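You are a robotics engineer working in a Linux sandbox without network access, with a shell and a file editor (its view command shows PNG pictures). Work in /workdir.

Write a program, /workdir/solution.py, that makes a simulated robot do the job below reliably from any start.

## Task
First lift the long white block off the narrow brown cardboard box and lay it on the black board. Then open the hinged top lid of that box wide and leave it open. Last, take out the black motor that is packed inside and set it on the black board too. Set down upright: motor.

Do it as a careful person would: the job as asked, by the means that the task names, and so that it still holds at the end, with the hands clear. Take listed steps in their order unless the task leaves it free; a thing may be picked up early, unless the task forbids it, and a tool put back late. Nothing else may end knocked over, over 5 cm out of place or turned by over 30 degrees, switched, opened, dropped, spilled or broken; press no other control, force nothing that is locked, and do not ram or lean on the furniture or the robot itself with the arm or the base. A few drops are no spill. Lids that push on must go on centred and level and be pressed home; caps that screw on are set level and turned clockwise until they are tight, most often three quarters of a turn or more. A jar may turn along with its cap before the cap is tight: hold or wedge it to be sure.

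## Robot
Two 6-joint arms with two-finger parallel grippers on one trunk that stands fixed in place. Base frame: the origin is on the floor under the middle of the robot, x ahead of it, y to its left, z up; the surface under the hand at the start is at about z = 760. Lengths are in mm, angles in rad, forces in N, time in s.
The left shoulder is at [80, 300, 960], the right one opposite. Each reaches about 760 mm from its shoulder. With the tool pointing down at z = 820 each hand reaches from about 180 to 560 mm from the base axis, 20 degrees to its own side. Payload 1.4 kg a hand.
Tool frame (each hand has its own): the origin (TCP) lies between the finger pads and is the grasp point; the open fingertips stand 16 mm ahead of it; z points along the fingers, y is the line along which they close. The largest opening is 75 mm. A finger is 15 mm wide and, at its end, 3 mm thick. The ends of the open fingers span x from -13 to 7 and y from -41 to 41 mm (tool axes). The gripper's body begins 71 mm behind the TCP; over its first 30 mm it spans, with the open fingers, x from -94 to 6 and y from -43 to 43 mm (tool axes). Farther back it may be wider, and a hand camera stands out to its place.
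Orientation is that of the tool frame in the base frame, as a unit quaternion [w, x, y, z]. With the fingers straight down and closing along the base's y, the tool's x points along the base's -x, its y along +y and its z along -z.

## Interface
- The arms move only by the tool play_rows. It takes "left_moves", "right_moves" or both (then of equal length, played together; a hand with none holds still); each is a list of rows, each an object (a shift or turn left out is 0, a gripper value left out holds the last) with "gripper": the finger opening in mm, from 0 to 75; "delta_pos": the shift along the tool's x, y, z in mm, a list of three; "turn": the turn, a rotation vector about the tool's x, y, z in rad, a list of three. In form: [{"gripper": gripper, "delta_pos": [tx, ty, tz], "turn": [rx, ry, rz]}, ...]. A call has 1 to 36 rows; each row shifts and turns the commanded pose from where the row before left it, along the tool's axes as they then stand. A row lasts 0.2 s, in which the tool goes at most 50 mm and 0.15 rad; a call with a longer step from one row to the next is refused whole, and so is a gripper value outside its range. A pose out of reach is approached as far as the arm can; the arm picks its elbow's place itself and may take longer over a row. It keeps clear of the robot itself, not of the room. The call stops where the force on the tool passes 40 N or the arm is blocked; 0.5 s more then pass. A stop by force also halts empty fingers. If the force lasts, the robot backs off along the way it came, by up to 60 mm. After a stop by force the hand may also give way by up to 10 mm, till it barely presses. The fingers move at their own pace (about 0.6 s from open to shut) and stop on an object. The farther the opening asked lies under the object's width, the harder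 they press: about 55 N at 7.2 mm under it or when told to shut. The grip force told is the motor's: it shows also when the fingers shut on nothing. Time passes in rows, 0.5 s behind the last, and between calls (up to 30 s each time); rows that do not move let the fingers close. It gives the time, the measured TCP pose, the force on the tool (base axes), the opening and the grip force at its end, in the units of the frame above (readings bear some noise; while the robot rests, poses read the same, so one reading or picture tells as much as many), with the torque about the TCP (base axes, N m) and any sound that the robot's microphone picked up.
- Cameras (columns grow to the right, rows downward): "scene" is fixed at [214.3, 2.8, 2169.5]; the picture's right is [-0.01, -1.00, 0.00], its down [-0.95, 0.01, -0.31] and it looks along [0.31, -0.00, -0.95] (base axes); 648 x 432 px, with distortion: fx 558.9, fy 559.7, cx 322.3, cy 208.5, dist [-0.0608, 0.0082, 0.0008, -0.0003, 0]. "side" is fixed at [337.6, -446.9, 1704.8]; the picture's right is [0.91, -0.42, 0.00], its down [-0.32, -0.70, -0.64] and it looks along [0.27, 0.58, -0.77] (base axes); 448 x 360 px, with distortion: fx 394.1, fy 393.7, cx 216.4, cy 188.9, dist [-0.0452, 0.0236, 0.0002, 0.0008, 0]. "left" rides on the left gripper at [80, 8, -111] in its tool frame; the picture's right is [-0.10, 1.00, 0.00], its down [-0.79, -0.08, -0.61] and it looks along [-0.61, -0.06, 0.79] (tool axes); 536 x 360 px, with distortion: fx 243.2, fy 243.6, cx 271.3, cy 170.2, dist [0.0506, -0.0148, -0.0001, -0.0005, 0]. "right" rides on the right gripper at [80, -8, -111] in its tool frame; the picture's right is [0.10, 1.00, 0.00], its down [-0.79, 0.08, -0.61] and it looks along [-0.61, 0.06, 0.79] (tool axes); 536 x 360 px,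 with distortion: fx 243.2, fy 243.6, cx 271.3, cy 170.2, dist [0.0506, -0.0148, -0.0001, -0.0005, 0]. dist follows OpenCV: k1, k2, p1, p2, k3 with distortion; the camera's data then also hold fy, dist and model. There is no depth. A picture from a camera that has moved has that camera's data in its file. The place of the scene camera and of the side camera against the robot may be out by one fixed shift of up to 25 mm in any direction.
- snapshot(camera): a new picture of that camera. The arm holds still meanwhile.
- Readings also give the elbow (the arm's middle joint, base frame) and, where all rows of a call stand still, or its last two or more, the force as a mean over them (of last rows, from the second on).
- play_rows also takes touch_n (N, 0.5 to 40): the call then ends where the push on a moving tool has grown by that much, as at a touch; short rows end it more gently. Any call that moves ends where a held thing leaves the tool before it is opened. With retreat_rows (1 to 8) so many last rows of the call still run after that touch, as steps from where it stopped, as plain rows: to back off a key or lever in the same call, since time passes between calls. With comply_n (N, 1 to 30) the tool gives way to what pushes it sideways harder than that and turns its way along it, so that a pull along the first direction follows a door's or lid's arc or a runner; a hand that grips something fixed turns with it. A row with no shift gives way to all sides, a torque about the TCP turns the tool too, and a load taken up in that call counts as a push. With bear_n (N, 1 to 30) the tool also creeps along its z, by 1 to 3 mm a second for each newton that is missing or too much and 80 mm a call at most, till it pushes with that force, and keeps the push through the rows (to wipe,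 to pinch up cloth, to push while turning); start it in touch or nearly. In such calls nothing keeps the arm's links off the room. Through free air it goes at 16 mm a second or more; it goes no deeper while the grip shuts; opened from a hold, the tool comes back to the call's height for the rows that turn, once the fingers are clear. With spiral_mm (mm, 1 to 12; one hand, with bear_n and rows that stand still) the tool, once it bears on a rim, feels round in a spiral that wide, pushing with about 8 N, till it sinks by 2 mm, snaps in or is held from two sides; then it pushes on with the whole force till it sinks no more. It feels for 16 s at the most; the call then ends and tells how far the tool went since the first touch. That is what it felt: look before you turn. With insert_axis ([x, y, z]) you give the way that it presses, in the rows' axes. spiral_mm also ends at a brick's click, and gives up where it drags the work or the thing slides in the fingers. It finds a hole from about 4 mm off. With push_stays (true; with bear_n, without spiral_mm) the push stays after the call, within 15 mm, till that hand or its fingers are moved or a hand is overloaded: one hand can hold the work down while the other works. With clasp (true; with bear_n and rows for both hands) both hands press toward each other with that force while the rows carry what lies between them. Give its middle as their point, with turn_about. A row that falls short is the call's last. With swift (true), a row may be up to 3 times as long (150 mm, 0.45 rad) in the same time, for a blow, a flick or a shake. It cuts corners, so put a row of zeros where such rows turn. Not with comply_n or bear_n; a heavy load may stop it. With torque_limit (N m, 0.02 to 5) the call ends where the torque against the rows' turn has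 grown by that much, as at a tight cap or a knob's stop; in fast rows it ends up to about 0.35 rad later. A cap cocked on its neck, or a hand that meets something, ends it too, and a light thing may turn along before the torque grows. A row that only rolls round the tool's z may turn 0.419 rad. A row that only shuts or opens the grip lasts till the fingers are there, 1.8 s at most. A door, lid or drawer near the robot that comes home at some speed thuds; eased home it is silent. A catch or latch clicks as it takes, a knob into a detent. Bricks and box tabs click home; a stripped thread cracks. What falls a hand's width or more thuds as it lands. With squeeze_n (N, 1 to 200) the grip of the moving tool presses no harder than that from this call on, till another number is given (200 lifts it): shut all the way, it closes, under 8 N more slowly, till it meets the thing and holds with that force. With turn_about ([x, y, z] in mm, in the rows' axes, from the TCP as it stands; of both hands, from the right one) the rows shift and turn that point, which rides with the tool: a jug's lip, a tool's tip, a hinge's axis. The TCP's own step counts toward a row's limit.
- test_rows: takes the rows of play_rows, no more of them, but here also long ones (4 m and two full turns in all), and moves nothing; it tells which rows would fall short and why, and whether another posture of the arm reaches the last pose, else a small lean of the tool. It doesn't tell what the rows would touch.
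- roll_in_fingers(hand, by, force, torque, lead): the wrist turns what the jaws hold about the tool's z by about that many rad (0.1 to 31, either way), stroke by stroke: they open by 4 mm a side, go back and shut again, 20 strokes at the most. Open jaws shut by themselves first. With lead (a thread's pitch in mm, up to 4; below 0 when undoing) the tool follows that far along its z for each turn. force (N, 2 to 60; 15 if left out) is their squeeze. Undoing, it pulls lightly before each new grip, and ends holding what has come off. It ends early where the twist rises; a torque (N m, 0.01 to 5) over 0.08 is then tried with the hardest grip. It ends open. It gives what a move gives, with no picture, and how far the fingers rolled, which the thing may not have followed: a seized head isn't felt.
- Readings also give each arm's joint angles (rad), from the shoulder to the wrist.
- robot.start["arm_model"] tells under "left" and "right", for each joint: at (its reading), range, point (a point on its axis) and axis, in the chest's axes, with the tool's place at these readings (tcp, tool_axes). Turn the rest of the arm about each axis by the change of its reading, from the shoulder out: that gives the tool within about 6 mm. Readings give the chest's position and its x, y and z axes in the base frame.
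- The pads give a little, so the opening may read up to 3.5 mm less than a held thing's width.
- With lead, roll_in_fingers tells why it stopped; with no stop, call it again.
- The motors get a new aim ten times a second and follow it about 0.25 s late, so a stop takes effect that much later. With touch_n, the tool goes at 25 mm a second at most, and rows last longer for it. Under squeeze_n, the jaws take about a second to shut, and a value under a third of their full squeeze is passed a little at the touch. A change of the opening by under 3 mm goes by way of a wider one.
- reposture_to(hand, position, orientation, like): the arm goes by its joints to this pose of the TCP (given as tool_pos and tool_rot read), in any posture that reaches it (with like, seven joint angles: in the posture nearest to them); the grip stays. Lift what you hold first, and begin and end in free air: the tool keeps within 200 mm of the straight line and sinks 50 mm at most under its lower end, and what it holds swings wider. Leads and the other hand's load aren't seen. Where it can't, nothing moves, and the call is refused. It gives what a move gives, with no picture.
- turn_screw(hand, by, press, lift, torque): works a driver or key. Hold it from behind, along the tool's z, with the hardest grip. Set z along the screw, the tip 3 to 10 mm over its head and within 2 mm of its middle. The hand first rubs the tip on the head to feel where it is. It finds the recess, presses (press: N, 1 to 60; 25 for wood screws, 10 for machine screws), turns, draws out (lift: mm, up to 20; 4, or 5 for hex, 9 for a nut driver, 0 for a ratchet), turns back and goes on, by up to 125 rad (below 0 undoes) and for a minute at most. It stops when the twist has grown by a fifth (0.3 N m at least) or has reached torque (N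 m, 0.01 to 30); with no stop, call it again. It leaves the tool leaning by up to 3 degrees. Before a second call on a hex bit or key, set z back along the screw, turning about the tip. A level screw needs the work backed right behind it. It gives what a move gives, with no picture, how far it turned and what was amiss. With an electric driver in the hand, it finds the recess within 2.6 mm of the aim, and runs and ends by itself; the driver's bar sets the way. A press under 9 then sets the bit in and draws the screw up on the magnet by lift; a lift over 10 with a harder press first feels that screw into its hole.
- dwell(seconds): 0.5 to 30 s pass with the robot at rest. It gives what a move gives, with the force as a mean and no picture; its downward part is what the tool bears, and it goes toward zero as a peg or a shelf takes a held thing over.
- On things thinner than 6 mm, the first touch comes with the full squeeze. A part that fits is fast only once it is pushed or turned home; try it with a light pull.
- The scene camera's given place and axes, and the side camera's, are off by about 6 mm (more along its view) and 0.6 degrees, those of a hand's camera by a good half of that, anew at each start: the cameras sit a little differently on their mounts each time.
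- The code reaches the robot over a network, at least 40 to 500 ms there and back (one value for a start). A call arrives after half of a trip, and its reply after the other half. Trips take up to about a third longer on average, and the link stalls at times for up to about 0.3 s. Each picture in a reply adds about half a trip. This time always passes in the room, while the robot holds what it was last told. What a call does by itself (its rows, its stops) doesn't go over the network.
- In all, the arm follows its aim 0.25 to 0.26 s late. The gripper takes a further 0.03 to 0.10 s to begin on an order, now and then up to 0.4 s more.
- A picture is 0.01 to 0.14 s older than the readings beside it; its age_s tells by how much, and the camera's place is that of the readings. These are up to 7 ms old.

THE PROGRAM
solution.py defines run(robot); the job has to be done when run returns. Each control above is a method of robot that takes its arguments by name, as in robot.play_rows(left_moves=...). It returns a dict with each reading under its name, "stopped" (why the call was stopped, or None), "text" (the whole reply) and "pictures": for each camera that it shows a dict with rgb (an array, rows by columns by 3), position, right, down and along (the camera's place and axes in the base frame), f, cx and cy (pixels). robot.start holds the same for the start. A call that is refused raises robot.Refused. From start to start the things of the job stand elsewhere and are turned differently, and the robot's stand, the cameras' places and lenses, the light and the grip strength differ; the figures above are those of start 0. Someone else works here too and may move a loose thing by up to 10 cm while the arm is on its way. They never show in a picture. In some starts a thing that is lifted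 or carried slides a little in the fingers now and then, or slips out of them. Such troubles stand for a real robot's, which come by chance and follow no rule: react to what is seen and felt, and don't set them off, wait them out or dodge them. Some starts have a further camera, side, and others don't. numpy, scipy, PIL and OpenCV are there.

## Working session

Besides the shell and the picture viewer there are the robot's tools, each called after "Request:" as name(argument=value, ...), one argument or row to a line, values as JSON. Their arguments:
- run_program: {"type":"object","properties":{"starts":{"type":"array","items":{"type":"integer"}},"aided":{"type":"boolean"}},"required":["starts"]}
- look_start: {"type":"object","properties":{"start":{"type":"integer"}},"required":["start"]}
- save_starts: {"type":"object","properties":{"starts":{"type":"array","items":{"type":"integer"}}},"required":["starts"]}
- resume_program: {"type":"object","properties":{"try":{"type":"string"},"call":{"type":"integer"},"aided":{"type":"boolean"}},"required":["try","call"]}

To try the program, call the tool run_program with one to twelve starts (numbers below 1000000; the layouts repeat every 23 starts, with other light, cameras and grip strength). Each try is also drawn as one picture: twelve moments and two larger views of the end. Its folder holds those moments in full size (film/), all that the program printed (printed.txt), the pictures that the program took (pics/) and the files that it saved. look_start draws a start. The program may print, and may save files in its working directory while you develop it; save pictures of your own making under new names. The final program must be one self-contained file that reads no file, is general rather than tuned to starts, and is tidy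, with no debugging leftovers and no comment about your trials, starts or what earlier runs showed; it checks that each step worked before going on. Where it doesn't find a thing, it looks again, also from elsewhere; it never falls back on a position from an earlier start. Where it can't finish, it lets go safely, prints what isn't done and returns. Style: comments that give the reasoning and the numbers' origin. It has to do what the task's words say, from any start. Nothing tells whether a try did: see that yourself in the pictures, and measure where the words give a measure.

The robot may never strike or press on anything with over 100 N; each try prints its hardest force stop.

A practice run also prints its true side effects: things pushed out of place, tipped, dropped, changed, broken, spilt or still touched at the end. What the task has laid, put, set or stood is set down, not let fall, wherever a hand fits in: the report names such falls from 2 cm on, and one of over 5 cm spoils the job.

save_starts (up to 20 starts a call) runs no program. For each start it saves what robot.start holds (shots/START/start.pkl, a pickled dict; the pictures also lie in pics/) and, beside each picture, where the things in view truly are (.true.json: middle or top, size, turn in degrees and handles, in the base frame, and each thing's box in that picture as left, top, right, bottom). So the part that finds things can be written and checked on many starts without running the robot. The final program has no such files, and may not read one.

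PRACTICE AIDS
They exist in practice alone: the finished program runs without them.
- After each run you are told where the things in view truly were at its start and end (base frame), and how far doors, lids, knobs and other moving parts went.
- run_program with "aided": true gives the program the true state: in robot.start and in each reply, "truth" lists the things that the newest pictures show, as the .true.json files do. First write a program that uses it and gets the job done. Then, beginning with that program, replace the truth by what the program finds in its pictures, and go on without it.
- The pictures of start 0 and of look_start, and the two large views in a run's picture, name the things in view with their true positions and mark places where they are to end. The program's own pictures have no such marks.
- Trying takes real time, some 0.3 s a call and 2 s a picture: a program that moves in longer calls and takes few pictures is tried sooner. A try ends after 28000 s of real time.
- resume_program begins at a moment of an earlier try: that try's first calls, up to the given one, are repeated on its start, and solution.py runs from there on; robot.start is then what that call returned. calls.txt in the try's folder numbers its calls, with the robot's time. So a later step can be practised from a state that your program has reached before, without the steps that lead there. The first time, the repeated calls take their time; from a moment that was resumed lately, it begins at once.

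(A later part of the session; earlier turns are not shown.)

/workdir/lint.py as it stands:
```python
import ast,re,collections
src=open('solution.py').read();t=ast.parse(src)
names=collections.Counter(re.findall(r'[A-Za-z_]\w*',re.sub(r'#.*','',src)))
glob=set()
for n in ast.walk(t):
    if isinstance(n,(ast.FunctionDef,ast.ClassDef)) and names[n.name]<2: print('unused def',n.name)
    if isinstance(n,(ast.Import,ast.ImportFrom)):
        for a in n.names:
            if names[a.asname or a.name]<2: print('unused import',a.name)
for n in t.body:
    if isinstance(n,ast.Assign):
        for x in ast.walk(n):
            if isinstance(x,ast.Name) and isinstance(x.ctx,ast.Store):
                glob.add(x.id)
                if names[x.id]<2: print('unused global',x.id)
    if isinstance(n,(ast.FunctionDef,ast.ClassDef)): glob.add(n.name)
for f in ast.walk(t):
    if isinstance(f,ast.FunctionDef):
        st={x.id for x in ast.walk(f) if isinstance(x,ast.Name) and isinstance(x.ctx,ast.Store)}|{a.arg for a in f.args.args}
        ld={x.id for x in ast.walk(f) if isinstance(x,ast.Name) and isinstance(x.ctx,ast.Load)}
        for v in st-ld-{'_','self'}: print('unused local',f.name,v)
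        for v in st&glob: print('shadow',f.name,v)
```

View /workdir/v/a.png

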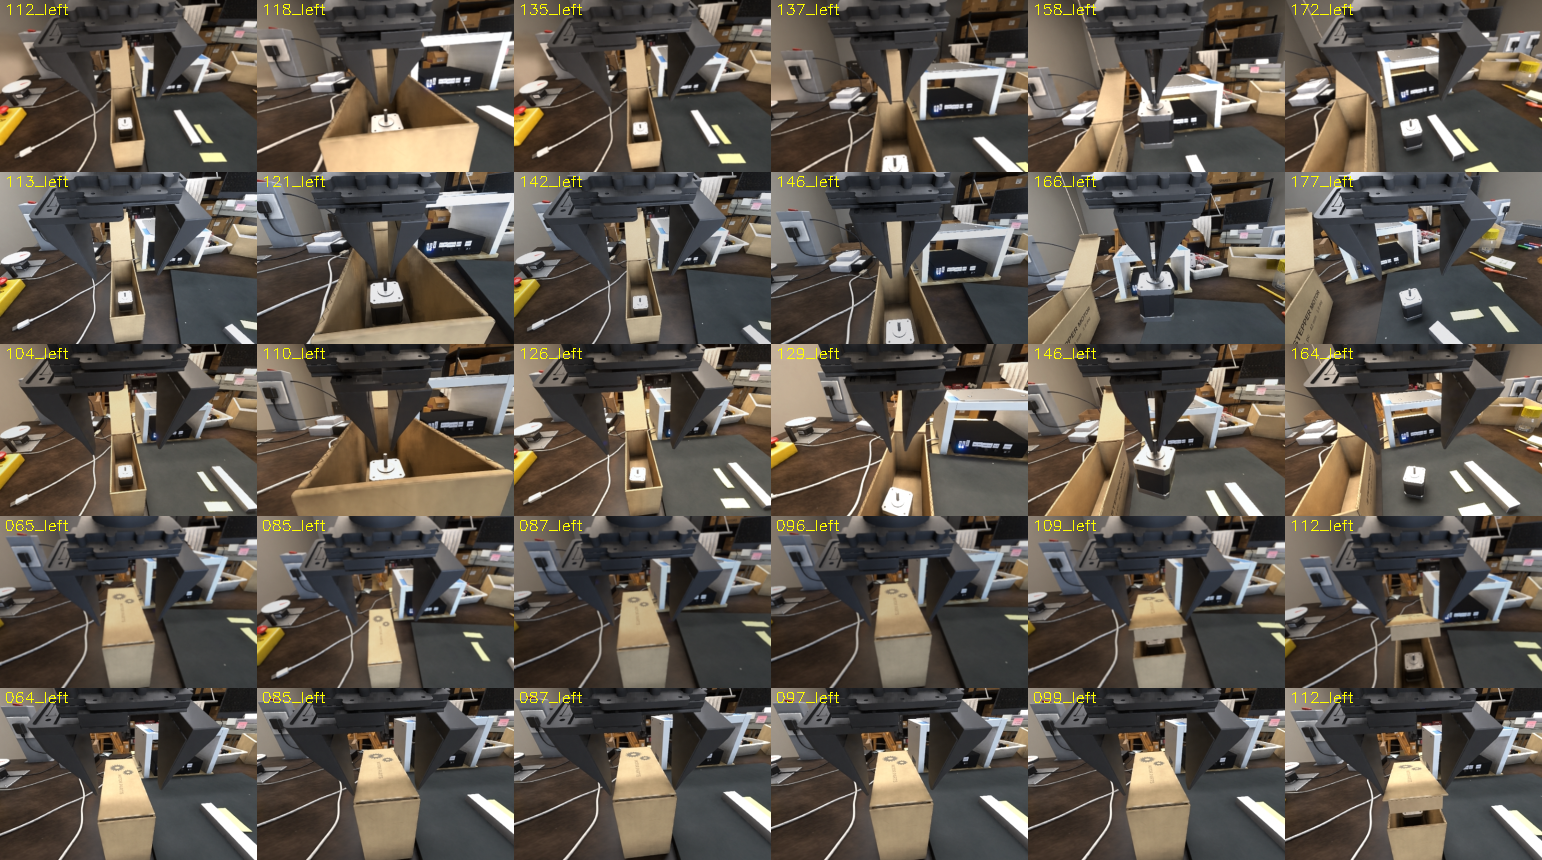

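View /workdir/v/b.png

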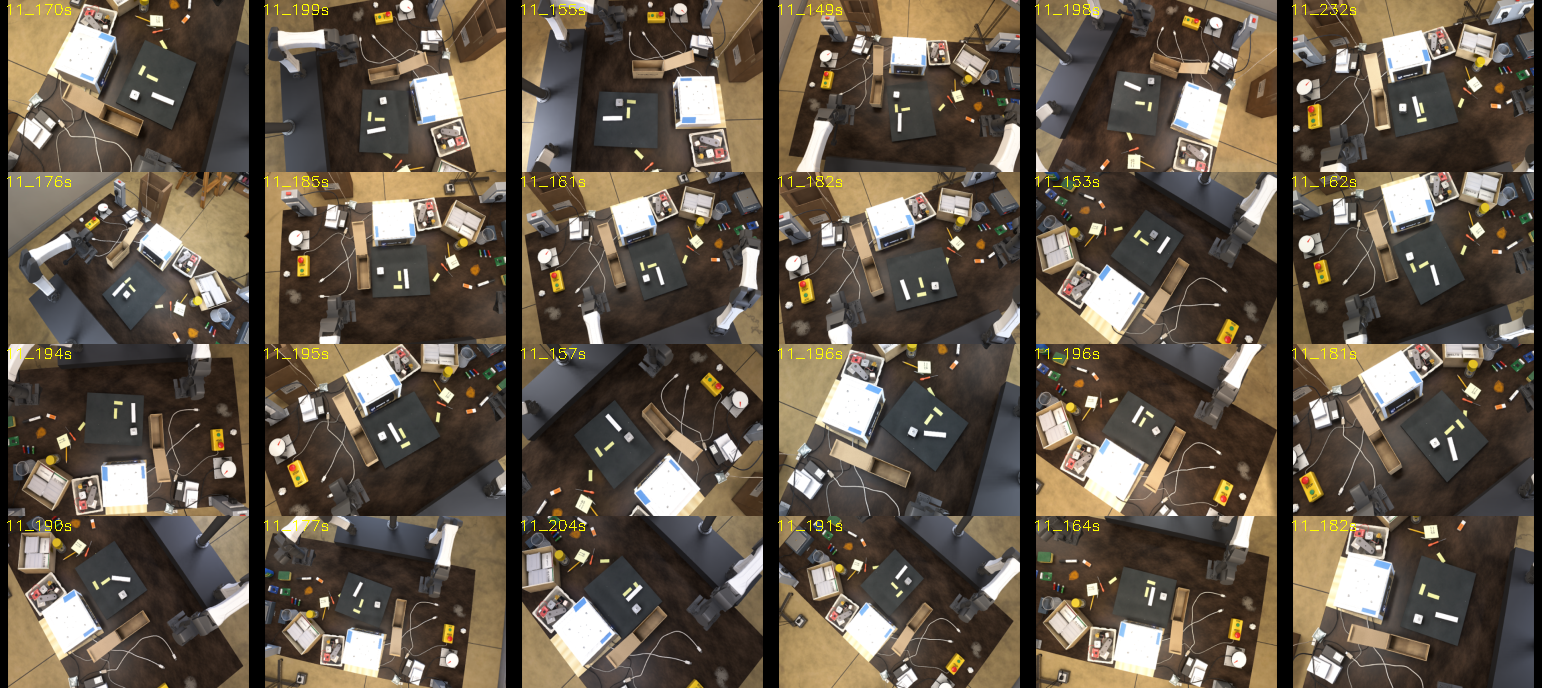

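```bash
cd /workdir && python3 - <<'E'
import glob
for d in ('048_start132','049_start140','049_start142','049_start143','049_start139'):
    rows=[l.split() for l in open(f'runs/{d}/calls.txt')]
    t=[float(r[1]) for r in rows]; k=[r[3] for r in rows]
    snaps=[i for i,x in enumerate(k) if x=='snapshot']
    print(d)
    for a,b in zip(snaps,snaps[1:]):
        if b-a>9 and a>85: print('  calls',a+2,'-',b,':',' '.join(f'{t[i]-t[i-1]:.1f}' for i in range(a+1,b)))
E
python3 lint.py | head -1; awk 'length>100' solution.py | wc -l; grep -niE "start [0-9]|trial|run [0-9]|debug|truth|pickle|imwrite" solution.py
```

```text
048_start132
  calls 92 - 105 : 3.1 2.0 1.4 1.6 1.4 1.4 1.3 1.5 1.4 1.2 1.2 1.4 4.0 1.8
  calls 114 - 125 : 1.9 0.9 1.0 1.0 0.9 1.0 0.9 1.2 3.6 1.0 1.2 1.5
  calls 136 - 149 : 1.8 1.0 0.9 0.9 1.0 1.0 0.9 1.0 1.0 0.9 1.2 3.3 1.6 1.5
  calls 153 - 164 : 1.6 0.9 0.9 1.0 1.0 0.9 1.0 0.9 2.0 1.4 1.4 1.4
049_start140
  calls 100 - 113 : 1.5 0.9 0.9 0.9 0.9 0.9 0.9 1.1 2.7 0.8 1.1 1.3 1.0 1.5
  calls 121 - 133 : 1.7 0.9 0.9 1.0 0.9 0.9 0.9 1.0 0.9 1.1 3.1 1.6 1.3
  calls 137 - 146 : 1.7 0.9 0.9 0.9 0.9 1.0 1.1 1.3 1.2 1.4
049_start142
  calls 102 - 119 : 1.3 0.8 1.1 0.8 0.9 0.9 0.8 0.9 0.9 0.8 0.9 1.1 2.6 0.8 1.1 1.3 1.0 1.5
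  calls 128 - 140 : 1.2 0.9 0.8 0.9 0.8 0.9 0.9 0.8 0.9 1.1 3.2 1.5 1.7
049_start143
  calls 93 - 105 : 1.5 1.0 0.9 0.8 0.9 0.8 0.9 0.8 1.1 3.5 0.8 1.1 1.5
  calls 112 - 123 : 1.5 0.8 0.9 0.8 0.9 0.9 0.8 0.9 1.0 3.3 1.4 1.3
  calls 127 - 139 : 1.8 0.8 0.9 0.8 0.8 0.9 0.8 0.9 0.9 1.0 1.3 1.3 1.1
049_start139
  calls 98 - 109 : 1.7 1.1 1.1 1.1 1.2 1.1 1.0 1.4 3.4 1.5 1.1 1.8
unused def run
0
```

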